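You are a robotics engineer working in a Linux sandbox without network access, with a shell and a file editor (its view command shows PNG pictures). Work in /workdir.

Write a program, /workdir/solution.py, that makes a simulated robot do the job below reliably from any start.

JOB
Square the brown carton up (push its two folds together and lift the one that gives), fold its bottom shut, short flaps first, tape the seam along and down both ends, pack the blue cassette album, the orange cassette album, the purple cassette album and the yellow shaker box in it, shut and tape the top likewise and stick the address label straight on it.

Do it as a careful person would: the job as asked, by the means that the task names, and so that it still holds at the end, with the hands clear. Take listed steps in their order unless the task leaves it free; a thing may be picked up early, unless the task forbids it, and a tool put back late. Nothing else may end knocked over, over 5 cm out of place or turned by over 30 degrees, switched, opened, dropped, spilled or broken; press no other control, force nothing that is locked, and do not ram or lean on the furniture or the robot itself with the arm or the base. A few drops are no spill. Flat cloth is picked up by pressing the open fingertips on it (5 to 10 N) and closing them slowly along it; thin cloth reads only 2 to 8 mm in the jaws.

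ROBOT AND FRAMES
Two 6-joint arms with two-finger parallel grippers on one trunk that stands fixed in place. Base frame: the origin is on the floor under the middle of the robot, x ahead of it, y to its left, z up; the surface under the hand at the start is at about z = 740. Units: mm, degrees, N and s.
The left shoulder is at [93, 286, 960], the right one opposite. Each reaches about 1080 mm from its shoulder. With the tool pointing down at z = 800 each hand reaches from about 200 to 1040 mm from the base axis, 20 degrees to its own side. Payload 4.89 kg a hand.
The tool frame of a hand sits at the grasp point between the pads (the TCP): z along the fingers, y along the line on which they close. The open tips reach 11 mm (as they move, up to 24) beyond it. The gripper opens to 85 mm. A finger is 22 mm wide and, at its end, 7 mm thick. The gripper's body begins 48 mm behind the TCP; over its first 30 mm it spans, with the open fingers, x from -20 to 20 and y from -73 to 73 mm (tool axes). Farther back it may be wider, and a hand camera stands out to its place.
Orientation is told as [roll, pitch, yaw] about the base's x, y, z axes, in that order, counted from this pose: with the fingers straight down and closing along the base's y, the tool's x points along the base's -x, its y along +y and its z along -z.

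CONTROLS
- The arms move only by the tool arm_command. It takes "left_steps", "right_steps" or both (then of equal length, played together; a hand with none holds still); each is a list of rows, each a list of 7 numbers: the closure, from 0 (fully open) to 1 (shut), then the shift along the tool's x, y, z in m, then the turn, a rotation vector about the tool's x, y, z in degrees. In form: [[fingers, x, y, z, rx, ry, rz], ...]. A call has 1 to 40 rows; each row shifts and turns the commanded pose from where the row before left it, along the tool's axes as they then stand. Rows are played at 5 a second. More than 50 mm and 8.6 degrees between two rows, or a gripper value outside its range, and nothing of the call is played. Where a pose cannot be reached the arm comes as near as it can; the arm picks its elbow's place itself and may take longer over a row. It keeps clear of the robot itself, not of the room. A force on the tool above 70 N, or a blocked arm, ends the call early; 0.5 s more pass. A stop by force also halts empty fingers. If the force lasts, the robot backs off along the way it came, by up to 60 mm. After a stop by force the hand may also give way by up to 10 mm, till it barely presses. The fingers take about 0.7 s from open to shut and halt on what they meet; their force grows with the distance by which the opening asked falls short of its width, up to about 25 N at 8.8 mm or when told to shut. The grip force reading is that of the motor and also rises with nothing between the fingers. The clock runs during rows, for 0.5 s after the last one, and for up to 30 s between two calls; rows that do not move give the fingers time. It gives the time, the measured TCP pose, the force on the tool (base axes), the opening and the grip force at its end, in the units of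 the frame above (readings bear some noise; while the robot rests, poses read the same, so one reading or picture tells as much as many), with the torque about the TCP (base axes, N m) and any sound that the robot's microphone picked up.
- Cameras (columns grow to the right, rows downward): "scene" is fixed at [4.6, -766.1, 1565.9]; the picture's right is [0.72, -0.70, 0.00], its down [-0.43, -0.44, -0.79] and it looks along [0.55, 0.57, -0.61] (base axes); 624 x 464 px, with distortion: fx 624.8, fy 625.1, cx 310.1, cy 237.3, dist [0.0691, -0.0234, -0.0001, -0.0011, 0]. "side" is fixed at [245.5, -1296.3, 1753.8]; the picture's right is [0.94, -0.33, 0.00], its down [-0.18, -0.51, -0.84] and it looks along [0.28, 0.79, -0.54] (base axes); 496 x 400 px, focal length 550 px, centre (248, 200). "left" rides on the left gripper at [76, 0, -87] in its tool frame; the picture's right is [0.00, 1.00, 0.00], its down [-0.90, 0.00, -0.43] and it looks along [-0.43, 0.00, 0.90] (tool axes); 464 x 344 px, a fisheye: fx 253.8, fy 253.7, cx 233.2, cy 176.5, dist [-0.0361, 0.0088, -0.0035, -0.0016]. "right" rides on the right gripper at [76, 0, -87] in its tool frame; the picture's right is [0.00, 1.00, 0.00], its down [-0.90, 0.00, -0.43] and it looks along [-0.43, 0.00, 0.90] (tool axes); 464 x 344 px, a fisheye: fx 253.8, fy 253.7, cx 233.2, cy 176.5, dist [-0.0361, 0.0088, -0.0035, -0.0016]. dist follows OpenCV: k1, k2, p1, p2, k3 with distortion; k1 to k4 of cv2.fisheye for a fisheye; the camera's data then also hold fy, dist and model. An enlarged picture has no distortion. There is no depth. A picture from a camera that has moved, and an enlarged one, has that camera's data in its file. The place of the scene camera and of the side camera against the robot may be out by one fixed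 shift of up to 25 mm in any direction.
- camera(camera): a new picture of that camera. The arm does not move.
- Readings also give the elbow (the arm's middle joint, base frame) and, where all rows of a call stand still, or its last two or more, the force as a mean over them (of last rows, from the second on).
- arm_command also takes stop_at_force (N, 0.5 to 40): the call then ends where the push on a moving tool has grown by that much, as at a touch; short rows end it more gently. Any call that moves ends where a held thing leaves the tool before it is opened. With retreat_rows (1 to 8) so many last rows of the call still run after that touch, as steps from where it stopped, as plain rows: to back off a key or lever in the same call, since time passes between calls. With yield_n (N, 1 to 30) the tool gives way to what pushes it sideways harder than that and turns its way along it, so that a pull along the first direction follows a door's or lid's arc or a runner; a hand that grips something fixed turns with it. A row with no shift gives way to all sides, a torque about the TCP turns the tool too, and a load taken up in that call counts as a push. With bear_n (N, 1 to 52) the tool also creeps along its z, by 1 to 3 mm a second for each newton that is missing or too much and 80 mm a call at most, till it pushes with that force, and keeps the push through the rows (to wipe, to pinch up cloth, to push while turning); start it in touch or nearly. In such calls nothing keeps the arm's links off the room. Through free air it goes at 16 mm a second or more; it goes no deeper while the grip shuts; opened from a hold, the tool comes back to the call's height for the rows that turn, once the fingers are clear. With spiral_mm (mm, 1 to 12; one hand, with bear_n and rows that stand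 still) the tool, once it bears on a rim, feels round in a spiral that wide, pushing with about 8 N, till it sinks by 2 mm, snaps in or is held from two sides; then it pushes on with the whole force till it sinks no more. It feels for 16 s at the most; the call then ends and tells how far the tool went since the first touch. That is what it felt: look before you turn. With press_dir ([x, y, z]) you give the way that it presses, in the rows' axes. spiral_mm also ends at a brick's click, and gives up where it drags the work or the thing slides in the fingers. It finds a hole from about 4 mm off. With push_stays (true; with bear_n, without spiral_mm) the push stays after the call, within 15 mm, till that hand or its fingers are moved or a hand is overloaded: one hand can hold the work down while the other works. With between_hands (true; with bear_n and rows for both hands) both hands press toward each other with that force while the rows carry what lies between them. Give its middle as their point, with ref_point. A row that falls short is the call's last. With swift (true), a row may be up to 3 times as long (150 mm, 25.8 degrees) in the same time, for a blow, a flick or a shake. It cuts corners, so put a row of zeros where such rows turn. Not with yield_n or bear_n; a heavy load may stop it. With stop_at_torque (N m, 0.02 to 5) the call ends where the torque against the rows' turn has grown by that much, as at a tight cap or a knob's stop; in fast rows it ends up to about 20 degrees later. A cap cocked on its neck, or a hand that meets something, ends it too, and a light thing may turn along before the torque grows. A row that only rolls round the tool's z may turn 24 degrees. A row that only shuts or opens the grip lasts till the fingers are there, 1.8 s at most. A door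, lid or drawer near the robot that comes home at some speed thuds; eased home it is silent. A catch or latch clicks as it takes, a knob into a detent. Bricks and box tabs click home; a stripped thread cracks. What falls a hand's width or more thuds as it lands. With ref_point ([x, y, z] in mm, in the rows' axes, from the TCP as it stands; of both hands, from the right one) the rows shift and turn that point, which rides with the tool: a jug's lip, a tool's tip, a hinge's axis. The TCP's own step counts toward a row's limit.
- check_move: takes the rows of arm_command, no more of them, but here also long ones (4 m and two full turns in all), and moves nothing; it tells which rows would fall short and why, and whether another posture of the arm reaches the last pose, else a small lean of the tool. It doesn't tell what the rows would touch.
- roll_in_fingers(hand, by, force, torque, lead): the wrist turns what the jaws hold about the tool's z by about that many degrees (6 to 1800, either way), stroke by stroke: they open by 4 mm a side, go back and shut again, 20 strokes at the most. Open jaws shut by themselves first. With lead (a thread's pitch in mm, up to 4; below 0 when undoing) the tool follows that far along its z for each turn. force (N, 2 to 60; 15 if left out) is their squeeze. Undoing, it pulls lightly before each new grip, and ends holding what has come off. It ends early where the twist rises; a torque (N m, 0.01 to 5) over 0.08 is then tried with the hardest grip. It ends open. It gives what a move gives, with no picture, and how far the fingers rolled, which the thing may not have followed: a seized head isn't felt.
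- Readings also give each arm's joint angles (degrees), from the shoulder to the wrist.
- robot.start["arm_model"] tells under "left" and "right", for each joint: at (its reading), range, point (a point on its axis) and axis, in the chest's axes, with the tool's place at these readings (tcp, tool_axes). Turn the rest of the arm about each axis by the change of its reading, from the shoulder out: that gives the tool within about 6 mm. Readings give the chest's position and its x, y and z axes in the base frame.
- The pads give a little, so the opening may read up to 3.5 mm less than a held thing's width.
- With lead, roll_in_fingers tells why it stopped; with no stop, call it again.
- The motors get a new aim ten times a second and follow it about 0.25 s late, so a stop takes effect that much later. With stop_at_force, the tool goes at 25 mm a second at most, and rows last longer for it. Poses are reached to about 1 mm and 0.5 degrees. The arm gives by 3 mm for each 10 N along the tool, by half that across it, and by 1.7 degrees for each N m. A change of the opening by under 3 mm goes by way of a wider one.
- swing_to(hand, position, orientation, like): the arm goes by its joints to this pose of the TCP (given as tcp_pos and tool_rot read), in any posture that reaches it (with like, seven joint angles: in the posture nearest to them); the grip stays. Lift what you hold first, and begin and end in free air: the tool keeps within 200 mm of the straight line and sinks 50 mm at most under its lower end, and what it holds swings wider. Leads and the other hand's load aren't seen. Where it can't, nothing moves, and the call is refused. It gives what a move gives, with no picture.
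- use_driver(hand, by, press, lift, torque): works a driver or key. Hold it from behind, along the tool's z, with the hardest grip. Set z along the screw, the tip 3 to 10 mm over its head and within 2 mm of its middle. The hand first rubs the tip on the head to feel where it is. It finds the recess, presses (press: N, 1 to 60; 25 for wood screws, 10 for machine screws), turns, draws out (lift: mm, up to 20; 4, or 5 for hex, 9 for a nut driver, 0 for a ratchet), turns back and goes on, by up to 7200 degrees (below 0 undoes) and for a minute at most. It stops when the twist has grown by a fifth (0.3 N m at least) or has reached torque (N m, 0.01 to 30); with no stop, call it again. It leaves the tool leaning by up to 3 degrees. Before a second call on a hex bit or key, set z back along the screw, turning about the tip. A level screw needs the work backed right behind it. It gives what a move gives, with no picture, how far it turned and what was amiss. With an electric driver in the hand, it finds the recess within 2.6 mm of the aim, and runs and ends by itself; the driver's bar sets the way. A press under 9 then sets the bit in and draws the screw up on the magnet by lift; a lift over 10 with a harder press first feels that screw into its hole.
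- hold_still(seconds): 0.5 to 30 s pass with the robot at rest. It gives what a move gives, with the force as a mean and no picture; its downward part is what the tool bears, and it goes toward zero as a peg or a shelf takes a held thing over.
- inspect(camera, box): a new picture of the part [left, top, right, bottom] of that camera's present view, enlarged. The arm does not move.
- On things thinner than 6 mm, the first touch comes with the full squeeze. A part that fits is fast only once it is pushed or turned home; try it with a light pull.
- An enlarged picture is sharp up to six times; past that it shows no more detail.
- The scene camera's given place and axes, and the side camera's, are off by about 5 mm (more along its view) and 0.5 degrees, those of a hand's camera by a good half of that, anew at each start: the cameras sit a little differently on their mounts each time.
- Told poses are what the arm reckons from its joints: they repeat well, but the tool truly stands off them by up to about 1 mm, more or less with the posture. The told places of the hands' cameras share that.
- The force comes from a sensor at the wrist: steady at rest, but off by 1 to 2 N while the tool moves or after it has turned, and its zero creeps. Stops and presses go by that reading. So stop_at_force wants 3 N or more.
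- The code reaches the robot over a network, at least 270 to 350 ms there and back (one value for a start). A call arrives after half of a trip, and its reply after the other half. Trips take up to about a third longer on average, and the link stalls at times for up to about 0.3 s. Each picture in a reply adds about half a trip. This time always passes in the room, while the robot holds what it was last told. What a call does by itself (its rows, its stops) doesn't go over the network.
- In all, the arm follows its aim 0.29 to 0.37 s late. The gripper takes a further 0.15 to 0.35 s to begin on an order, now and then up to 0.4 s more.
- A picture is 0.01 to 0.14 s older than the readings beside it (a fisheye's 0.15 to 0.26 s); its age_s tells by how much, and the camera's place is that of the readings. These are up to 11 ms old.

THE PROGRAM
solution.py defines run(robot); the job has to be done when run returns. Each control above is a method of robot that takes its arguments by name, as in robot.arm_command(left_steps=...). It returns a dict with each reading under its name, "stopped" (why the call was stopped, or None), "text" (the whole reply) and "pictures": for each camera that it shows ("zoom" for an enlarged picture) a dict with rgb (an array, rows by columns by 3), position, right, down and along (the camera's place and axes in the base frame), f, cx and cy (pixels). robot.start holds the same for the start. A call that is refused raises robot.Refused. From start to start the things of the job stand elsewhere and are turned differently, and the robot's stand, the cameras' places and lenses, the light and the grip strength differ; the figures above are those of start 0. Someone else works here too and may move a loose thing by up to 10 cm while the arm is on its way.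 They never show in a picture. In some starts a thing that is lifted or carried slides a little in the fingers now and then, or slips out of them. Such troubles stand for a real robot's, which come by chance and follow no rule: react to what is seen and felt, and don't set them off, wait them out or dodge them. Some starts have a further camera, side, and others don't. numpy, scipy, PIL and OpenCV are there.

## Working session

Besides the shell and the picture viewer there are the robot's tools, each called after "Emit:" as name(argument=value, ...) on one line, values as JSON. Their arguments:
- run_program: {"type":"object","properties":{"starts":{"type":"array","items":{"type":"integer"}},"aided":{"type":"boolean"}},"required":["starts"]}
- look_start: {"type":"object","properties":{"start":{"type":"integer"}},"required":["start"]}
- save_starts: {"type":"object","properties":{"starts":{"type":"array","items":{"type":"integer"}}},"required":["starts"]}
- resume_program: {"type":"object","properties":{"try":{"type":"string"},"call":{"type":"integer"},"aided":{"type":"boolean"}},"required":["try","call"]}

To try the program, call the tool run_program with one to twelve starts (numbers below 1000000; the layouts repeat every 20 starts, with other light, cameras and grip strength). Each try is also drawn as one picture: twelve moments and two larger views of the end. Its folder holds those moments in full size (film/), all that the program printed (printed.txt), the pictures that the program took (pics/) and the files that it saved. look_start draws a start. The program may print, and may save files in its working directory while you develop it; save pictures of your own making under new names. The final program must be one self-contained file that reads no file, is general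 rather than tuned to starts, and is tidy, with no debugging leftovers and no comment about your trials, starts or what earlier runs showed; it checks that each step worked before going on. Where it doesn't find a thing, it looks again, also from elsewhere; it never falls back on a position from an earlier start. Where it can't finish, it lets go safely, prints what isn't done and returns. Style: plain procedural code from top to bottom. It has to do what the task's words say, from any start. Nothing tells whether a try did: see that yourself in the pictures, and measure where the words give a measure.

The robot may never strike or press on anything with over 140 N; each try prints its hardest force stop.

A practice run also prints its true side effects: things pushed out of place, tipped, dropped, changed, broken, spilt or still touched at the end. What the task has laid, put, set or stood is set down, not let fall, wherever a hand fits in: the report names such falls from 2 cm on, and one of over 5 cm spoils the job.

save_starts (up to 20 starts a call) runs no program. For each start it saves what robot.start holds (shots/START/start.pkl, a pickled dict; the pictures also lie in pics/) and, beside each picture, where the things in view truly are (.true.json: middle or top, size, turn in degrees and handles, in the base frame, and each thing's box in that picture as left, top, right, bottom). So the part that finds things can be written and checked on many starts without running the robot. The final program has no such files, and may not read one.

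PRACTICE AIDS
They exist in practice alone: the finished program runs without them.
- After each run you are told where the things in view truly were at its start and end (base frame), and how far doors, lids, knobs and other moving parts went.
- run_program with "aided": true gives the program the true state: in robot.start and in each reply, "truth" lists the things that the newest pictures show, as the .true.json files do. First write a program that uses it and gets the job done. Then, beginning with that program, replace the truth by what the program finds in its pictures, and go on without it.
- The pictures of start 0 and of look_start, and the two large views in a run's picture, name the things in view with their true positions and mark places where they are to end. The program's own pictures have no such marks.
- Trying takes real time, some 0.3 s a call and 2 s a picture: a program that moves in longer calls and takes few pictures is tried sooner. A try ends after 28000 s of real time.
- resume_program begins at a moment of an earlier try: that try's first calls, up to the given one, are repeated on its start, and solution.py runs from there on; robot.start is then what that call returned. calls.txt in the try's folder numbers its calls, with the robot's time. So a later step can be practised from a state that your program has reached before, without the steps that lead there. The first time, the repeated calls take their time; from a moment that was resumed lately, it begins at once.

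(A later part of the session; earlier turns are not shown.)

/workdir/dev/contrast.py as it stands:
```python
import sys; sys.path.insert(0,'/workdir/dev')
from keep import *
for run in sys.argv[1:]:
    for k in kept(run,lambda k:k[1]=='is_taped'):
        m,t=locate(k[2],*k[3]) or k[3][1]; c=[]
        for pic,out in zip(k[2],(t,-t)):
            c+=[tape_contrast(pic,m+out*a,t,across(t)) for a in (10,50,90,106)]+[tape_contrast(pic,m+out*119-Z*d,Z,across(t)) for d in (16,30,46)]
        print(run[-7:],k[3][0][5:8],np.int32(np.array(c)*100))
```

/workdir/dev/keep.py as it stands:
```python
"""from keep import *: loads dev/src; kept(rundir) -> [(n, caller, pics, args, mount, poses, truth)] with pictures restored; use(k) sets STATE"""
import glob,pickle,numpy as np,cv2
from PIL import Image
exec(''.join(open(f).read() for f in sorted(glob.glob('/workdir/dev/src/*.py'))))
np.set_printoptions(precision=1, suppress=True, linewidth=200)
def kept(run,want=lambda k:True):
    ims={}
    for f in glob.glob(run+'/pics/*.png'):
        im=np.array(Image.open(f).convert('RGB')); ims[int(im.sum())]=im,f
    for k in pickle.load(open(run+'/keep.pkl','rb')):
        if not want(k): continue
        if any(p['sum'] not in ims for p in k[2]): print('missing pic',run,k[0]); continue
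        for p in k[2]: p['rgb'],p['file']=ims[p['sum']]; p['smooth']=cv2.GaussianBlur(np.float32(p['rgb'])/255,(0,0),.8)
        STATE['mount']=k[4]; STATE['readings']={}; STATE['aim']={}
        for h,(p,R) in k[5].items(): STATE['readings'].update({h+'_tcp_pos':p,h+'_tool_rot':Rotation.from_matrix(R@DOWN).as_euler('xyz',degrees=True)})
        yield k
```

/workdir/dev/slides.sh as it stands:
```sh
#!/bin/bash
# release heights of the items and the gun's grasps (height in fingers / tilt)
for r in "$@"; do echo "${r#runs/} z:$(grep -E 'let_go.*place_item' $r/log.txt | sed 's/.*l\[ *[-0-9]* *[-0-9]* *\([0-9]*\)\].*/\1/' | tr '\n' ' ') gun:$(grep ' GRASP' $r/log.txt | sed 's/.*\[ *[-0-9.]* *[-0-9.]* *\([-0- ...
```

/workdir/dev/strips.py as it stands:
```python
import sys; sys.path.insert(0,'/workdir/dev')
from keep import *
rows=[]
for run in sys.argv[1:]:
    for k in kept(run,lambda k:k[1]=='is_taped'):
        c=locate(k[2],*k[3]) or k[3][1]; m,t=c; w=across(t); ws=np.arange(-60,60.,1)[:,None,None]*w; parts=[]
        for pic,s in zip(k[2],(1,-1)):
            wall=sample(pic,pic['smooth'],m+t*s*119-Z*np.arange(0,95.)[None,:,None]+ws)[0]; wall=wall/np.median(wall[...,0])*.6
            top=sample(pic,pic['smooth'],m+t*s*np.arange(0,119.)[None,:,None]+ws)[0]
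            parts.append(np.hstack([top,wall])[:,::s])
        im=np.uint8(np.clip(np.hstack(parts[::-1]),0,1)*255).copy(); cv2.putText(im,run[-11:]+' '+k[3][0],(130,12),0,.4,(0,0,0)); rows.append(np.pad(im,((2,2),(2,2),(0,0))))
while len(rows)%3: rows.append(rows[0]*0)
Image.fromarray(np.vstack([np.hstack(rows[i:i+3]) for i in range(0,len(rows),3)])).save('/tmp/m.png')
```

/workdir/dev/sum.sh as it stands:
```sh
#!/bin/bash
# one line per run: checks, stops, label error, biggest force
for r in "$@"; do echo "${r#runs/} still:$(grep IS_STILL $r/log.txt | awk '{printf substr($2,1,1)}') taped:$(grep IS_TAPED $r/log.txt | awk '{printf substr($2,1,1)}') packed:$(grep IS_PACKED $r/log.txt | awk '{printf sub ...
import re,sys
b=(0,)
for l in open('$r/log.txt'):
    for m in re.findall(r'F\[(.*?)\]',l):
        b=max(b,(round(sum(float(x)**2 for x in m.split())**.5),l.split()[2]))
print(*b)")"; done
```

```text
truly, at the start (base frame, mm): brown carton middle [633.0, 189.0, 742.0], turned -89.0 degrees; blue cassette album middle [646.0, 544.0, 780.0], turned 142.0 degrees; brown carton inside top [591.0, 188.0, 821.0], turned -89.0 degrees; orange cassette album middle [603.0, 484.0, 780.0], turned 144.0 degrees; purple cassette album middle [560.0, 423.0, 780.0], turned 146.0 degrees; yellow shaker box middle [683.0, 613.0, 778.0], turned 148.0 degrees; address label middle [576.0, -168.0, 819.0], turned -90.0 degrees; brown carton back bottom flap middle [548.0, 32.0, 751.0], turned to 0.0 degrees (shut 90.0, open 0.0); brown carton back wall middle [636.0, 34.0, 751.0], turned to 178.0 degrees (shut 90.0, open 0.0); brown carton back top flap middle [724.0, 36.0, 751.0], turned to 0.0 degrees (shut 90.0, open 0.0); brown carton front bottom flap middle [546.0, 187.0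, 742.0], turned to 0.0 degrees (shut 90.0, open 0.0); label feeder middle [602.0, -168.0, 781.0], turned -90.0 degrees; brown carton left bottom flap middle [549.0, 225.0, 748.0], turned to 0.0 degrees (shut 90.0, open 0.0); brown carton left wall middle [632.0, 226.0, 748.0], turned to 2.0 degrees (shut 90.0, open 0.0); order tray middle [623.0, 511.0, 746.0], turned 144.0 degrees; brown carton front top flap middle [721.0, 190.0, 742.0], turned to 0.0 degrees (shut 90.0, open 0.0)
truly, at the end (base frame, mm): brown carton middle [598.0, 20.0, 790.0], turned 152.0 degrees; blue cassette album middle [705.0, 42.0, 783.0], turned 62.0 degrees; brown carton inside top [635.0, 90.0, 748.0], turned 152.0 degrees; orange cassette album middle [554.0, 123.0, 783.0], turned 62.0 degrees; purple cassette album middle [611.0, 92.0, 781.0], turned 63.0 degrees; yellow shaker box middle [661.0, 76.0, 780.0], turned 153.0 degrees; address label middle [617.0, 57.0, 840.0], turned -119.0 degrees; red tape gun middle [651.0, -302.0, 773.0], turned 3.0 degrees; brown carton right top flap middle [565.0, 129.0, 834.0], turned to 89.7 degrees (shut 90.0, open 0.0); order tray middle [623.0, 511.0, 746.0], turned 144.0 degrees; brown carton right wall middle [530.0, 146.0, 790.0], turned to 88.4 degrees (shut 90.0, open 0.0); brown carton back top flap middle [650.0, 128.0, 838.0], turned to 89.8 degrees (shut 90.0, open 0.0); label feeder middle [603.0, -168.0, 781.0], turned -90.0 degrees; packing tray middle [663.0, -239.0, 744.0], turned -90.0 degrees; brown carton back wall middle [669.0, 162.0, 790.0], turned to 91.6 degrees (shut 90.0, open 0.0); brown carton front top flap middle [616.0, 55.0, 838.0], turned to 89.8 degrees (shut 90.0, open 0.0)
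truly, parts that move: brown carton back bottom flap turns from 90 (shut) to 0 (open) degrees: 0 at the start, -1.5 to 90.3 on the way, 90 at the end; brown carton back wall turns from 90 (shut) to 0 (open) degrees: 178 at the start, 59.5 to 178 on the way, 91.6 at the end; brown carton back top flap turns from 90 (shut) to 0 (open) degrees: 0 at the start, -0.8 to 90.3 on the way, 89.8 at the end; brown carton front bottom flap turns from 90 (shut) to 0 (open) degrees: 0 at the start, -6.4 to 90.3 on the way, 90 at the end; brown carton left bottom flap turns from 90 (shut) to 0 (open) degrees: 0 at the start, -0.3 to 90 on the way, 89.7 at the end; brown carton left wall turns from 90 (shut) to 0 (open) degrees: 2 at the start, 2 to 120.5 on the way, 88.4 at the end; brown carton front top flap turns from 90 (shut) to 0 (open) degrees: 0 at the start, -1.4 to 90.3 on the way, 89.8 at the end; brown carton left top flap turns from 90 (shut) to 0 (open) degrees: 0 at the start, -1.5 to 90 on the way, 89.7 at the end
calls 361 clock 956.1

start 71: the program ran to its end; ended at 975 s after 369 calls; force stops 0; side effects: none; picture: runs/064_start71/film.png
truly, at the start (base frame, mm): brown carton middle [520.0, 128.0, 742.0], turned -90.0 degrees; blue cassette album middle [558.0, 403.0, 780.0], turned -9.0 degrees; brown carton inside top [477.0, 128.0, 821.0], turned -90.0 degrees; orange cassette album middle [567.0, 477.0, 780.0], turned -7.0 degrees; purple cassette album middle [576.0, 550.0, 780.0], turned -5.0 degrees; yellow shaker box middle [559.0, 325.0, 778.0], turned -3.0 degrees; address label middle [475.0, -221.0, 819.0], turned -88.0 degrees; brown carton back wall middle [520.0, -27.0, 751.0], turned to 178.0 degrees (shut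 90.0, open 0.0); brown carton back top flap middle [607.0, -27.0, 751.0], turned to 0.0 degrees (shut 90.0, open 0.0); order tray middle [563.0, 443.0, 746.0], turned -7.0 degrees; brown carton back bottom flap middle [432.0, -27.0, 751.0], turned to 0.0 degrees (shut 90.0, open 0.0); brown carton front top flap middle [607.0, 128.0, 742.0], turned to 0.0 degrees (shut 90.0, open 0.0); brown carton left wall middle [520.0, 166.0, 748.0], turned to 2.0 degrees (shut 90.0, open 0.0); brown carton left top flap middle [603.0, 166.0, 748.0], turned to 0.0 degrees (shut 90.0, open 0.0); label feeder middle [501.0, -220.0, 781.0], turned -88.0 degrees; brown carton front bottom flap middle [432.0, 128.0, 742.0], turned to 0.0 degrees (shut 90.0, open 0.0)
truly, at the end (base frame, mm): brown carton middle [520.0, -10.0, 790.0], turned 152.0 degrees; blue cassette album middle [625.0, 13.0, 783.0], turned -118.0 degrees; brown carton inside top [557.0, 61.0, 748.0], turned 152.0 degrees; orange cassette album middle [477.0, 91.0, 783.0], turned 64.0 degrees; purple cassette album middle [533.0, 63.0, 781.0], turned 64.0 degrees; yellow shaker box middle [584.0, 50.0, 780.0], turned 64.0 degrees; address label middle [538.0, 27.0, 840.0], turned -118.0 degrees; red tape gun middle [553.0, -356.0, 773.0], turned 1.0 degrees; order tray middle [563.0, 443.0, 746.0], turned -7.0 degrees; label feeder middle [501.0, -220.0, 781.0], turned -88.0 degrees; packing tray middle [562.0, -290.0, 744.0], turned -88.0 degrees; brown carton back top flap middle [571.0, 98.0, 838.0], turned to 89.8 degrees (shut 90.0, open 0.0); brown carton right top flap middle [487.0, 99.0, 834.0], turned to 89.7 degrees (shut 90.0, open 0.0); brown carton back wall middle [590.0, 133.0, 790.0], turned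 to 92.1 degrees (shut 90.0, open 0.0); brown carton right wall middle [452.0, 116.0, 790.0], turned to 87.9 degrees (shut 90.0, open 0.0); purple patch plug middle [788.0, -479.0, 751.0], turned -90.0 degrees
truly, parts that move: brown carton back wall turns from 90 (shut) to 0 (open) degrees: 178 at the start, 58.9 to 178 on the way, 92.1 at the end; brown carton back top flap turns from 90 (shut) to 0 (open) degrees: 0 at the start, -1.7 to 90.3 on the way, 89.8 at the end; brown carton back bottom flap turns from 90 (shut) to 0 (open) degrees: 0 at the start, -1.5 to 90.3 on the way, 90 at the end; brown carton front top flap turns from 90 (shut) to 0 (open) degrees: 0 at the start, -1.9 to 90.3 on the way, 89.8 at the end; brown carton left wall turns from 90 (shut) to 0 (open) degrees: 2 at the start, 2 to 121.1 on the way, 87.9 at the end; brown carton left top flap turns from 90 (shut) to 0 (open) degrees: 0 at the start, -0.5 to 90.3 on the way, 89.7 at the end; brown carton front bottom flap turns from 90 (shut) to 0 (open) degrees: 0 at the start, -6.4 to 90.3 on the way, 90 at the end; brown carton left bottom flap turns from 90 (shut) to 0 (open) degrees: 0 at the start, -0.4 to 90 on the way, 89.7 at the end
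calls 369 clock 975.0

start 75: the program ran to its end; ended at 965 s after 362 calls; force stops 0; side effects: none; picture: runs/064_start75/film.png
truly, at the start (base frame, mm): brown carton middle [610.0, 129.0, 742.0], turned -105.0 degrees; blue cassette album middle [581.0, 367.0, 780.0], turned -95.0 degrees; brown carton inside top [569.0, 141.0, 821.0], turned -105.0 degrees; orange cassette album middle [655.0, 364.0, 780.0], turned -93.0 degrees; purple cassette album middle [729.0, 360.0, 780.0], turned -91.0 degrees; yellow shaker box middle [503.0, 360.0, 778.0], turned -89.0 degrees; address label middle [508.0, -260.0, 819.0], turned -92.0 degrees; brown carton back top flap middle [653.0, -43.0, 751.0], turned to 0.0 degrees (shut 90.0, open 0.0); brown carton back wall middle [568.0, -20.0, 751.0], turned to 178.0 degrees (shut 90.0, open 0.0); brown carton back bottom flap middle [484.0, 4.0, 751.0], turned to 0.0 degrees (shut 90.0, open 0.0); label feeder middle [534.0, -261.0, 781.0], turned -92.0 degrees; brown carton front top flap middle [694.0, 106.0, 742.0], turned to 0.0 degrees (shut 90.0, open 0.0); carton leaflet middle [895.0, -89.0, 873.0], turned -91.0 degrees; brown carton left top flap middle [701.0, 143.0, 748.0], turned to 0.0 degrees (shut 90.0, open 0.0); brown carton left wall middle [620.0, 166.0, 748.0], turned to 2.0 degrees (shut 90.0, open 0.0); brown carton front bottom flap middle [525.0, 153.0, 742.0], turned to 0.0 degrees (shut 90.0, open 0.0)
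truly, at the end (base frame, mm): brown carton middle [570.0, -30.0, 790.0], turned 152.0 degrees; blue cassette album middle [675.0, -9.0, 783.0], turned -118.0 degrees; brown carton inside top [608.0, 40.0, 748.0], turned 152.0 degrees; orange cassette album middle [525.0, 72.0, 783.0], turned -117.0 degrees; purple cassette album middle [582.0, 44.0, 781.0], turned -117.0 degrees; yellow shaker box middle [632.0, 29.0, 780.0], turned -27.0 degrees; address label middle [587.0, 10.0, 840.0], turned -118.0 degrees; red tape gun middle [577.0, -402.0, 773.0], turned -3.0 degrees; label feeder middle [534.0, -261.0, 781.0], turned -92.0 degrees; packing tray middle [590.0, -335.0, 744.0], turned -92.0 degrees; order tray middle [621.0, 365.0, 746.0], turned -93.0 degrees; brown carton right top flap middle [537.0, 80.0, 834.0], turned to 89.7 degrees (shut 90.0, open 0.0); brown carton back top flap middle [621.0, 78.0, 838.0], turned to 89.7 degrees (shut 90.0, open 0.0); brown carton right wall middle [502.0, 97.0, 790.0], turned to 87.5 degrees (shut 90.0, open 0.0); brown carton back wall middle [639.0, 113.0, 790.0], turned to 92.5 degrees (shut 90.0, open 0.0)
truly, parts that move: brown carton back top flap turns from 90 (shut) to 0 (open) degrees: 0 at the start, -1.7 to 90.3 on the way, 89.7 at the end; brown carton back wall turns from 90 (shut) to 0 (open) degrees: 178 at the start, 59.5 to 178 on the way, 92.5 at the end; brown carton back bottom flap turns from 90 (shut) to 0 (open) degrees: 0 at the start, -1.5 to 90.1 on the way, 90 at the end; brown carton front top flap turns from 90 (shut) to 0 (open) degrees: 0 at the start, -0.2 to 90.3 on the way, 89.8 at the end; brown carton left top flap turns from 90 (shut) to 0 (open) degrees: 0 at the start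, -1.6 to 90.5 on the way, 89.7 at the end; brown carton left wall turns from 90 (shut) to 0 (open) degrees: 2 at the start, 2 to 120.5 on the way, 87.5 at the end; brown carton front bottom flap turns from 90 (shut) to 0 (open) degrees: 0 at the start, -5.5 to 90.3 on the way, 90 at the end; brown carton left bottom flap turns from 90 (shut) to 0 (open) degrees: 0 at the start, -0.3 to 90 on the way, 89.7 at the end
calls 362 clock 964.6

start 76: the program ran to its end; ended at 1041 s after 392 calls; force stops 0; side effects: none; picture: runs/064_start76/film.png
truly, at the start (base frame, mm): brown carton middle [587.0, 152.0, 742.0], turned -77.0 degrees; blue cassette album middle [567.0, 551.0, 780.0], turned -162.0 degrees; brown carton inside top [546.0, 143.0, 821.0], turned -77.0 degrees; orange cassette album middle [592.0, 482.0, 780.0], turned -160.0 degrees; purple cassette album middle [616.0, 412.0, 780.0], turned -158.0 degrees; yellow shaker box middle [531.0, 621.0, 778.0], turned -156.0 degrees; address label middle [505.0, -219.0, 819.0], turned -88.0 degrees; brown carton back bottom flap middle [535.0, -18.0, 751.0], turned to 0.0 degrees (shut 90.0, open 0.0); brown carton back wall middle [621.0, 1.0, 751.0], turned to 178.0 degrees (shut 90.0, open 0.0); order tray middle [580.0, 514.0, 746.0], turned -160.0 degrees; brown carton right bottom flap middle [547.0, -54.0, 744.0], turned to -0.0 degrees (shut 90.0, open 0.0); brown carton right wall middle [629.0, -36.0, 744.0], turned to 2.0 degrees (shut 90.0, open 0.0); brown carton front bottom flap middle [501.0, 133.0, 742.0], turned to 0.0 degrees (shut 90.0, open 0.0); brown carton back top flap middle [706.0, 20.0, 751.0], turned to 0.0 degrees (shut 90.0, open 0.0); brown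 carton left bottom flap middle [497.0, 170.0, 748.0], turned to 0.0 degrees (shut 90.0, open 0.0); brown carton left wall middle [578.0, 189.0, 748.0], turned to 2.0 degrees (shut 90.0, open 0.0)
truly, at the end (base frame, mm): brown carton middle [574.0, 9.0, 790.0], turned 152.0 degrees; blue cassette album middle [680.0, 32.0, 783.0], turned -118.0 degrees; brown carton inside top [611.0, 79.0, 748.0], turned 152.0 degrees; orange cassette album middle [531.0, 109.0, 783.0], turned -116.0 degrees; purple cassette album middle [585.0, 82.0, 781.0], turned -116.0 degrees; yellow shaker box middle [636.0, 67.0, 780.0], turned -26.0 degrees; address label middle [594.0, 48.0, 840.0], turned -116.0 degrees; red tape gun middle [582.0, -355.0, 773.0], turned 0.0 degrees; label feeder middle [531.0, -218.0, 781.0], turned -88.0 degrees; order tray middle [580.0, 514.0, 746.0], turned -160.0 degrees; packing tray middle [592.0, -288.0, 744.0], turned -88.0 degrees; brown carton right top flap middle [541.0, 117.0, 834.0], turned to 89.7 degrees (shut 90.0, open 0.0); brown carton back top flap middle [625.0, 117.0, 838.0], turned to 89.9 degrees (shut 90.0, open 0.0); brown carton right wall middle [505.0, 135.0, 790.0], turned to 87.9 degrees (shut 90.0, open 0.0); brown carton back wall middle [643.0, 152.0, 790.0], turned to 92.1 degrees (shut 90.0, open 0.0); brown carton front top flap middle [592.0, 44.0, 838.0], turned to 90.0 degrees (shut 90.0, open 0.0)
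truly, parts that move: brown carton back bottom flap turns from 90 (shut) to 0 (open) degrees: 0 at the start, -1.5 to 90.1 on the way, 90 at the end; brown carton back wall turns from 90 (shut) to 0 (open) degrees: 178 at the start, 59.6 to 178 on the way, 92.1 at the end; brown carton right bottom flap turns from 90 (shut) to 0 (open) degrees: -0 at the start, -3.4 to 90 on the way, 89.7 at the end; brown carton right wall turns from 90 (shut) to 0 (open) degrees: 2 at the start, 2 to 120.4 on the way, 87.9 at the end; brown carton front bottom flap turns from 90 (shut) to 0 (open) degrees: 0 at the start, -5.3 to 90.3 on the way, 90 at the end; brown carton back top flap turns from 90 (shut) to 0 (open) degrees: 0 at the start, -2.3 to 90.3 on the way, 89.9 at the end; brown carton left bottom flap turns from 90 (shut) to 0 (open) degrees: 0 at the start, -0.3 to 90.4 on the way, 89.7 at the end; brown carton left wall turns from 90 (shut) to 0 (open) degrees: 2 at the start, 2 to 120.4 on the way, 87.9 at the end
calls 392 clock 1041.3

start 77: the program ran to its end; ended at 963 s after 377 calls; force stops 0; side effects: none; picture: runs/064_start77/film.png
truly, at the start (base frame, mm): brown carton middle [520.0, 178.0, 742.0], turned -90.0 degrees; blue cassette album middle [608.0, 402.0, 780.0], turned 89.0 degrees; brown carton inside top [477.0, 178.0, 821.0], turned -90.0 degrees; orange cassette album middle [534.0, 402.0, 780.0], turned 91.0 degrees; purple cassette album middle [460.0, 401.0, 780.0], turned 93.0 degrees; yellow shaker box middle [686.0, 413.0, 778.0], turned 95.0 degrees; address label middle [474.0, -188.0, 819.0], turned -90.0 degrees; brown carton back wall middle [520.0, 23.0, 751.0], turned to 178.0 degrees (shut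 90.0, open 0.0); brown carton back top flap middle [607.0, 23.0, 751.0], turned to 0.0 degrees (shut 90.0, open 0.0); label feeder middle [500.0, -188.0, 781.0], turned -90.0 degrees; brown carton back bottom flap middle [432.0, 23.0, 751.0], turned to 0.0 degrees (shut 90.0, open 0.0); packing tray middle [559.0, -260.0, 744.0], turned -90.0 degrees; brown carton front top flap middle [607.0, 178.0, 742.0], turned to 0.0 degrees (shut 90.0, open 0.0); brown carton left wall middle [520.0, 216.0, 748.0], turned to 2.0 degrees (shut 90.0, open 0.0); brown carton left top flap middle [603.0, 216.0, 748.0], turned to 0.0 degrees (shut 90.0, open 0.0); brown carton front bottom flap middle [432.0, 178.0, 742.0], turned to 0.0 degrees (shut 90.0, open 0.0)
truly, at the end (base frame, mm): brown carton middle [522.0, 0.0, 790.0], turned 152.0 degrees; blue cassette album middle [626.0, 22.0, 783.0], turned 62.0 degrees; brown carton inside top [559.0, 70.0, 748.0], turned 152.0 degrees; orange cassette album middle [477.0, 105.0, 783.0], turned 63.0 degrees; purple cassette album middle [535.0, 75.0, 781.0], turned 63.0 degrees; yellow shaker box middle [584.0, 58.0, 780.0], turned 153.0 degrees; address label middle [539.0, 41.0, 841.0], turned -115.0 degrees; red tape gun middle [550.0, -323.0, 773.0], turned 1.0 degrees; order tray middle [568.0, 402.0, 746.0], turned 91.0 degrees; packing tray middle [559.0, -260.0, 744.0], turned -90.0 degrees; label feeder middle [500.0, -188.0, 781.0], turned -90.0 degrees; brown carton right top flap middle [488.0, 109.0, 834.0], turned to 89.7 degrees (shut 90.0, open 0.0); brown carton back top flap middle [572.0, 109.0, 838.0], turned to 89.8 degrees (shut 90.0, open 0.0); brown carton back wall middle [590.0, 143.0, 790.0], turned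 to 92.5 degrees (shut 90.0, open 0.0); brown carton right wall middle [453.0, 126.0, 790.0], turned to 87.5 degrees (shut 90.0, open 0.0); purple patch plug middle [788.0, -429.0, 751.0], turned -90.0 degrees
truly, parts that move: brown carton back wall turns from 90 (shut) to 0 (open) degrees: 178 at the start, 59.6 to 178 on the way, 92.5 at the end; brown carton back top flap turns from 90 (shut) to 0 (open) degrees: 0 at the start, -1.8 to 90.3 on the way, 89.8 at the end; brown carton back bottom flap turns from 90 (shut) to 0 (open) degrees: 0 at the start, 0 to 90.2 on the way, 90 at the end; brown carton front top flap turns from 90 (shut) to 0 (open) degrees: 0 at the start, 0 to 90.3 on the way, 89.8 at the end; brown carton left wall turns from 90 (shut) to 0 (open) degrees: 2 at the start, 2 to 120.4 on the way, 87.5 at the end; brown carton left top flap turns from 90 (shut) to 0 (open) degrees: 0 at the start, -1.6 to 90.1 on the way, 89.7 at the end; brown carton front bottom flap turns from 90 (shut) to 0 (open) degrees: 0 at the start, -6.5 to 90.1 on the way, 90 at the end; brown carton left bottom flap turns from 90 (shut) to 0 (open) degrees: 0 at the start, 0 to 89.9 on the way, 89.7 at the end
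calls 377 clock 962.9

start 78: the program ran to its end; ended at 925 s after 353 calls; force stops 0; side effects: none; picture: runs/064_start78/film.png
truly, at the start (base frame, mm): brown carton middle [672.0, 102.0, 742.0], turned -84.0 degrees; blue cassette album middle [684.0, 343.0, 780.0], turned -98.0 degrees; brown carton inside top [630.0, 98.0, 821.0], turned -84.0 degrees; orange cassette album middle [758.0, 336.0, 780.0], turned -96.0 degrees; purple cassette album middle [831.0, 329.0, 780.0], turned -94.0 degrees; yellow shaker box middle [606.0, 341.0, 778.0], turned -92.0 degrees; address label middle [603.0, -275.0, 819.0], turned -88.0 degrees; brown carton back bottom flap middle [601.0, -61.0, 751.0], turned to 0.0 degrees (shut 90.0, open 0.0); brown carton right bottom flap middle [609.0, -98.0, 744.0], turned to -0.0 degrees (shut 90.0, open 0.0); brown carton back wall middle [688.0, -52.0, 751.0], turned to 178.0 degrees (shut 90.0, open 0.0); brown carton right wall middle [692.0, -90.0, 744.0], turned to 2.0 degrees (shut 90.0, open 0.0); brown carton front bottom flap middle [585.0, 93.0, 742.0], turned to 0.0 degrees (shut 90.0, open 0.0); brown carton left bottom flap middle [585.0, 131.0, 748.0], turned to 0.0 degrees (shut 90.0, open 0.0); label feeder middle [629.0, -274.0, 781.0], turned -88.0 degrees; brown carton left wall middle [668.0, 139.0, 748.0], turned to 2.0 degrees (shut 90.0, open 0.0); brown carton back top flap middle [775.0, -43.0, 751.0], turned to 0.0 degrees (shut 90.0, open 0.0)
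truly, at the end (base frame, mm): brown carton middle [595.0, -39.0, 790.0], turned 152.0 degrees; blue cassette album middle [701.0, -18.0, 783.0], turned -118.0 degrees; brown carton inside top [632.0, 31.0, 748.0], turned 152.0 degrees; orange cassette album middle [549.0, 64.0, 783.0], turned -118.0 degrees; purple cassette album middle [609.0, 35.0, 781.0], turned -118.0 degrees; yellow shaker box middle [658.0, 18.0, 780.0], turned -28.0 degrees; address label middle [614.0, 0.0, 840.0], turned -120.0 degrees; label feeder middle [629.0, -274.0, 781.0], turned -88.0 degrees; red tape gun middle [685.0, -411.0, 773.0], turned 1.0 degrees; packing tray middle [690.0, -344.0, 744.0], turned -88.0 degrees; order tray middle [724.0, 339.0, 746.0], turned -96.0 degrees; brown carton right top flap middle [563.0, 69.0, 834.0], turned to 89.7 degrees (shut 90.0, open 0.0); brown carton right wall middle [528.0, 87.0, 790.0], turned to 88.8 degrees (shut 90.0, open 0.0); brown carton back top flap middle [648.0, 68.0, 838.0], turned to 89.9 degrees (shut 90.0, open 0.0); brown carton back wall middle [667.0, 103.0, 790.0], turned to 91.2 degrees (shut 90.0, open 0.0)
truly, parts that move: brown carton back bottom flap turns from 90 (shut) to 0 (open) degrees: 0 at the start, -0.3 to 90.1 on the way, 90 at the end; brown carton right bottom flap turns from 90 (shut) to 0 (open) degrees: -0 at the start, -0.1 to 90 on the way, 89.7 at the end; brown carton back wall turns from 90 (shut) to 0 (open) degrees: 178 at the start, 58.7 to 178 on the way, 91.2 at the end; brown carton right wall turns from 90 (shut) to 0 (open) degrees: 2 at the start, 2 to 121.3 on the way, 88.8 at the end; brown carton front bottom flap turns from 90 (shut) to 0 (open) degrees: 0 at the start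, -6.1 to 90.3 on the way, 90 at the end; brown carton left bottom flap turns from 90 (shut) to 0 (open) degrees: 0 at the start, -0.1 to 90 on the way, 89.7 at the end; brown carton left wall turns from 90 (shut) to 0 (open) degrees: 2 at the start, 2 to 121.3 on the way, 88.8 at the end; brown carton back top flap turns from 90 (shut) to 0 (open) degrees: 0 at the start, -2.7 to 90.3 on the way, 89.9 at the end
calls 353 clock 924.9

start 79: the program ran to its end; ended at 973 s after 367 calls; force stops 0; side effects: none; picture: runs/064_start79/film.png
truly, at the start (base frame, mm): brown carton middle [467.0, 189.0, 742.0], turned -71.0 degrees; blue cassette album middle [486.0, 550.0, 780.0], turned -169.0 degrees; brown carton inside top [427.0, 175.0, 821.0], turned -71.0 degrees; orange cassette album middle [503.0, 479.0, 780.0], turned -167.0 degrees; purple cassette album middle [521.0, 407.0, 780.0], turned -165.0 degrees; yellow shaker box middle [458.0, 624.0, 778.0], turned -163.0 degrees; address label middle [415.0, -183.0, 819.0], turned -90.0 degrees; brown carton back wall middle [518.0, 42.0, 751.0], turned to 178.0 degrees (shut 90.0, open 0.0); brown carton back bottom flap middle [435.0, 13.0, 751.0], turned to 0.0 degrees (shut 90.0, open 0.0); order tray middle [495.0, 512.0, 746.0], turned -167.0 degrees; brown carton right wall middle [531.0, 7.0, 744.0], turned to 2.0 degrees (shut 90.0, open 0.0); brown carton right bottom flap middle [452.0, -21.0, 744.0], turned to -0.0 degrees (shut 90.0, open 0.0); brown carton back top flap middle [601.0, 71.0, 751.0], turned to 0.0 degrees (shut 90.0, open 0.0); brown carton front bottom flap middle [384.0, 160.0, 742.0], turned to 0.0 degrees (shut 90.0, open 0.0); brown carton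 right top flap middle [610.0, 34.0, 744.0], turned to -0.0 degrees (shut 90.0, open 0.0); brown carton left wall middle [455.0, 224.0, 748.0], turned to 2.0 degrees (shut 90.0, open 0.0)
truly, at the end (base frame, mm): brown carton middle [513.0, 1.0, 790.0], turned 152.0 degrees; blue cassette album middle [623.0, 20.0, 783.0], turned -119.0 degrees; brown carton inside top [550.0, 71.0, 748.0], turned 152.0 degrees; orange cassette album middle [472.0, 100.0, 783.0], turned -117.0 degrees; purple cassette album middle [529.0, 74.0, 781.0], turned -118.0 degrees; yellow shaker box middle [578.0, 57.0, 780.0], turned -28.0 degrees; address label middle [533.0, 40.0, 841.0], turned -117.0 degrees; red tape gun middle [481.0, -322.0, 773.0], turned -1.0 degrees; order tray middle [495.0, 512.0, 746.0], turned -167.0 degrees; packing tray middle [499.0, -255.0, 744.0], turned -90.0 degrees; brown carton back top flap middle [568.0, 107.0, 838.0], turned to 89.7 degrees (shut 90.0, open 0.0); brown carton right top flap middle [481.0, 108.0, 834.0], turned to 89.7 degrees (shut 90.0, open 0.0); label feeder middle [441.0, -183.0, 781.0], turned -90.0 degrees; brown carton back wall middle [586.0, 142.0, 790.0], turned to 90.3 degrees (shut 90.0, open 0.0); purple patch plug middle [738.0, -428.0, 751.0], turned -90.0 degrees; brown carton right wall middle [446.0, 126.0, 790.0], turned to 89.7 degrees (shut 90.0, open 0.0)
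truly, parts that move: brown carton back wall turns from 90 (shut) to 0 (open) degrees: 178 at the start, 59.6 to 178 on the way, 90.3 at the end; brown carton back bottom flap turns from 90 (shut) to 0 (open) degrees: 0 at the start, 0 to 90 on the way, 90 at the end; brown carton right wall turns from 90 (shut) to 0 (open) degrees: 2 at the start, 2 to 120.4 on the way, 89.7 at the end; brown carton right bottom flap turns from 90 (shut) to 0 (open) degrees: -0 at the start, -0.2 to 90 on the way, 89.7 at the end; brown carton back top flap turns from 90 (shut) to 0 (open) degrees: 0 at the start, -2.4 to 90.3 on the way, 89.7 at the end; brown carton front bottom flap turns from 90 (shut) to 0 (open) degrees: 0 at the start, -6 to 90.3 on the way, 90 at the end; brown carton right top flap turns from 90 (shut) to 0 (open) degrees: -0 at the start, -0 to 91.2 on the way, 89.7 at the end; brown carton left wall turns from 90 (shut) to 0 (open) degrees: 2 at the start, 2 to 120.4 on the way, 89.7 at the end
calls 367 clock 973.0

start 81: the program ran to its end; ended at 955 s after 361 calls; force stops 0; side effects: none; picture: runs/064_start81/film.png
truly, at the start (base frame, mm): brown carton middle [501.0, -4.0, 742.0], turned -105.0 degrees; blue cassette album middle [499.0, 251.0, 780.0], turned -78.0 degrees; brown carton inside top [460.0, 7.0, 821.0], turned -105.0 degrees; orange cassette album middle [571.0, 269.0, 780.0], turned -76.0 degrees; purple cassette album middle [642.0, 287.0, 780.0], turned -74.0 degrees; yellow shaker box middle [426.0, 222.0, 778.0], turned -72.0 degrees; address label middle [420.0, -386.0, 819.0], turned -93.0 degrees; carton leaflet middle [814.0, -132.0, 873.0], turned -96.0 degrees; order tray middle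 [538.0, 261.0, 746.0], turned -76.0 degrees; brown carton back top flap middle [544.0, -177.0, 751.0], turned to 0.0 degrees (shut 90.0, open 0.0); brown carton right top flap middle [531.0, -212.0, 744.0], turned to -0.0 degrees (shut 90.0, open 0.0); red patch plug middle [738.0, 429.0, 751.0], turned -90.0 degrees; brown carton front top flap middle [585.0, -27.0, 742.0], turned to 0.0 degrees (shut 90.0, open 0.0); brown carton back wall middle [460.0, -153.0, 751.0], turned to 178.0 degrees (shut 90.0, open 0.0); brown carton left wall middle [511.0, 32.0, 748.0], turned to 2.0 degrees (shut 90.0, open 0.0); brown carton right wall middle [450.0, -190.0, 744.0], turned to 2.0 degrees (shut 90.0, open 0.0)
truly, at the end (base frame, mm): brown carton middle [517.0, -70.0, 790.0], turned 152.0 degrees; blue cassette album middle [622.0, -48.0, 783.0], turned -117.0 degrees; brown carton inside top [554.0, 0.0, 748.0], turned 152.0 degrees; orange cassette album middle [471.0, 30.0, 783.0], turned -116.0 degrees; purple cassette album middle [529.0, 3.0, 781.0], turned -116.0 degrees; yellow shaker box middle [580.0, -10.0, 780.0], turned -26.0 degrees; address label middle [537.0, -31.0, 840.0], turned -116.0 degrees; label feeder middle [446.0, -388.0, 781.0], turned -93.0 degrees; red tape gun middle [487.0, -530.0, 773.0], turned -4.0 degrees; packing tray middle [501.0, -463.0, 744.0], turned -93.0 degrees; order tray middle [538.0, 261.0, 746.0], turned -76.0 degrees; red patch plug middle [738.0, 429.0, 751.0], turned -90.0 degrees; red patch plug middle [738.0, 469.0, 751.0], turned -90.0 degrees; green patch plug middle [738.0, 511.0, 751.0], turned -90.0 degrees; green patch plug middle [738.0, 551.0, 751.0], turned -90.0 degrees; brown carton back top flap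 middle [566.0, 39.0, 838.0], turned to 89.9 degrees (shut 90.0, open 0.0)
truly, parts that move: brown carton back top flap turns from 90 (shut) to 0 (open) degrees: 0 at the start, -1.9 to 90.3 on the way, 89.9 at the end; brown carton right top flap turns from 90 (shut) to 0 (open) degrees: -0 at the start, -0.2 to 91.3 on the way, 89.7 at the end; brown carton front top flap turns from 90 (shut) to 0 (open) degrees: 0 at the start, -0.1 to 90.3 on the way, 90 at the end; brown carton back wall turns from 90 (shut) to 0 (open) degrees: 178 at the start, 59.5 to 178 on the way, 92.5 at the end; brown carton left wall turns from 90 (shut) to 0 (open) degrees: 2 at the start, 2 to 120.5 on the way, 87.5 at the end; brown carton right wall turns from 90 (shut) to 0 (open) degrees: 2 at the start, 2 to 120.5 on the way, 87.5 at the end; brown carton left bottom flap turns from 90 (shut) to 0 (open) degrees: 0 at the start, -0.4 to 90 on the way, 89.7 at the end; brown carton left top flap turns from 90 (shut) to 0 (open) degrees: 0 at the start, -1.5 to 90.7 on the way, 89.7 at the end
calls 361 clock 954.4
```

```bash
cd /workdir && ls runs | tail -15 && cat build.sh && dev/sum.sh runs/064_* 2>&1 | cut -c1-260 | head -80
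```

```text
060_start61
061_start61
062_start60
063_start57
064_start62
064_start64
064_start67
064_start70
064_start71
064_start75
064_start76
064_start77
064_start78
064_start79
064_start81
#!/bin/bash
# build.sh final | dev | resume RUN CALL  (code on stdin)
cd /workdir; cat dev/src/*.py > solution.py
[ "$1" != final ] && cat dev/wrap.py >> solution.py
[ "$1" = resume ] && python3 -c "
import pickle,base64,sys
def __getattr__(n):
    if n.startswith('__'): raise AttributeError(n)
    return type(n,(),{})
s=pickle.load(open('runs/$2/snap.pkl','rb')); k=max(k for k in s if k<=$3); line,loc,st=s[k]
code=sys.stdin.read()
if k!=$3: code='STATE[\"aim\"]={h:pose(h) for h in SIDE}\n'+code
print('SNAPN=$3\nSNAP=%r\nCODE=%r'%(base64.b64encode(pickle.dumps(s[k])),code))" >> solution.py
python3 -c "import ast;ast.parse(open('solution.py').read())"
064_start62 still:TTTTTTFT taped:TT packed:TTTT none: left:97@steady:1017<tape_seam:1042,263@steady:1017<tape_seam:1042,  ok [614.1  28.2] 153.8 s0.46 q1.00   maxF:30 open_carton:700<square_up:723
064_start64 still:TTTTTTFT taped:TT packed:TTTT none: left:108@steady:1017<tape_seam:1042,275@steady:1017<tape_seam:1042,  ok [611.5 -21.4] 152.3 s0.50 q1.00   maxF:31 open_carton:700<square_up:723
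064_start67 still:TTTTTTFT taped:TT packed:TTTT none: left:96@steady:1017<tape_seam:1042,261@steady:1017<tape_seam:1042,  ok [611.3  58.7] 151.1 s0.48 q1.00   maxF:30 open_carton:700<square_up:723
064_start70 still:TTTTTTFT taped:TT packed:TTTT none: left:  ok [617.5  56.2] 151.1 s0.44 q1.00   maxF:29 open_carton:700<square_up:723
064_start71 still:TTTTTTT taped:TT packed:TTTT none: left:120@steady:1017<tape_seam:1042,288@steady:1017<tape_seam:1042,  ok [538.3  28. ] 152.2 s0.51 q1.00   maxF:35 open_carton:700<square_up:723
064_start75 still:TTTTFTTT taped:TT packed:TTTT none:purplealbum, left:96@steady:1017<tape_seam:1042,278@steady:1017<tape_seam:1042,  ok [586.3  11. ] 152.2 s0.48 q1.00   maxF:34 open_carton:700<square_up:723
064_start76 still:TTTTTTTFT taped:TT packed:TTTT none: left:117@steady:1017<tape_seam:1042,305@steady:1017<tape_seam:1042,  ok [595.7  47.3] 154.0 s0.45 q1.00   maxF:29 open_carton:700<square_up:723
064_start77 still:TTTTTTFT taped:TT packed:TTTT none: left:121@steady:1017<tape_seam:1042,287@steady:1017<tape_seam:1042,  ok [539.9  40.6] 155.0 s0.50 q1.00   maxF:33 open_carton:700<square_up:723
064_start78 still:TTTTTTFT taped:TT packed:TTTT none: left:95@steady:1017<tape_seam:1042,263@steady:1017<tape_seam:1042,  ok [614.6   0.5] 149.8 s0.48 q1.00   maxF:31 open_carton:700<square_up:723
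064_start79 still:TTTTTTFT taped:TT packed:TTTT none: left:107@steady:1017<tape_seam:1042,276@steady:1017<tape_seam:1042,  ok [532.6  41.1] 152.9 s0.47 q1.00   maxF:31 open_carton:700<square_up:723
064_start81 still:TTTTTTFT taped:TT packed:TTTT none: left:107@steady:1017<tape_seam:1042,274@steady:1017<tape_seam:1042,  ok [536.8 -30.6] 154.0 s0.53 q1.00   maxF:32 open_carton:700<square_up:723
```

```bash
cd /workdir && dev/slides.sh runs/064_* 2>&1 | cut -c1-200 | head -40; python3 dev/contrast.py runs/064_* 2>&1 | cut -c1-200 | head -40; python3 dev/strips.py runs/064_*; wc -l dev/src/*
```

```text
064_start62 z:819 819 817 811  gun:1/32 -0/32 -1/33 2/30 2/32 2/32 1/33 0/33 3/32 -0/43 
064_start64 z:819 819 816 810  gun:1/30 -3/32 -2/32 -1/31 2/31 0/30 -2/32 -3/32 -1/31 2/31 
064_start67 z:818 819 818 810  gun:0/33 -2/34 -1/34 2/31 3/33 0/31 -1/32 -0/32 2/30 3/32 
064_start70 z:819 819 816 811  gun:-1/44 -3/44 -2/44 -2/44 -2/43 -2/44 -3/44 -3/44 -2/44 -1/43 
064_start71 z:819 825 817 811  gun:4/30 -1/32 0/32 2/30 1/37 1/35 -1/36 -0/36 -0/36 1/36 
064_start75 z:819 820 816 811  gun:2/32 -1/34 -1/34 2/31 3/37 -0/32 -1/33 -0/33 1/31 4/33 
064_start76 z:820 819 817 829  gun:0/44 -0/44 0/44 0/44 1/44 30/39 30/39 1/43 -0/44 -1/44 -0/44 -0/43 
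064_start77 z:820 820 817 811  gun:3/31 1/32 -1/32 2/31 3/31 2/31 -1/33 -2/34 1/32 2/32 
064_start78 z:820 820 816 810  gun:-1/32 -3/33 -3/33 -0/31 1/34 -3/32 -4/33 -4/33 -1/31 0/33 
064_start79 z:819 825 817 810  gun:-0/41 -2/42 -0/42 -2/42 2/44 -0/41 -1/42 -1/42 -1/42 1/42 
064_start81 z:819 822 816 811  gun:2/24 2/24 -2/26 4/22 2/25 -1/26 1/26 -0/27 2/26 -0/35 
  288 dev/src/1_base.py
  204 dev/src/2_vision.py
  119 dev/src/3_things.py
  193 dev/src/4_square.py
   91 dev/src/5_flaps.py
  215 dev/src/6_tape.py
  183 dev/src/7_pack.py
   77 dev/src/8_label.py
   41 dev/src/9_run.py
 1411 totalTraceback (most recent call last):
  File "/workdir/dev/strips.py", line 13, in <module>
    Image.fromarray(np.vstack([np.hstack(rows[i:i+3]) for i in range(0,len(rows),3)])).save('/tmp/m.png')
                    ~~~~~~~~~^^^^^^^^^^^^^^^^^^^^^^^^^^^^^^^^^^^^^^^^^^^^^^^^^^^^^^^^
    return _nx.concatenate(arrs, 0, dtype=dtype, casting=casting)
           ~~~~~~~~~~~~~~~^^^^^^^^^^^^^^^^^^^^^^^^^^^^^^^^^^^^^^^
ValueError: need at least one array to concatenate
```

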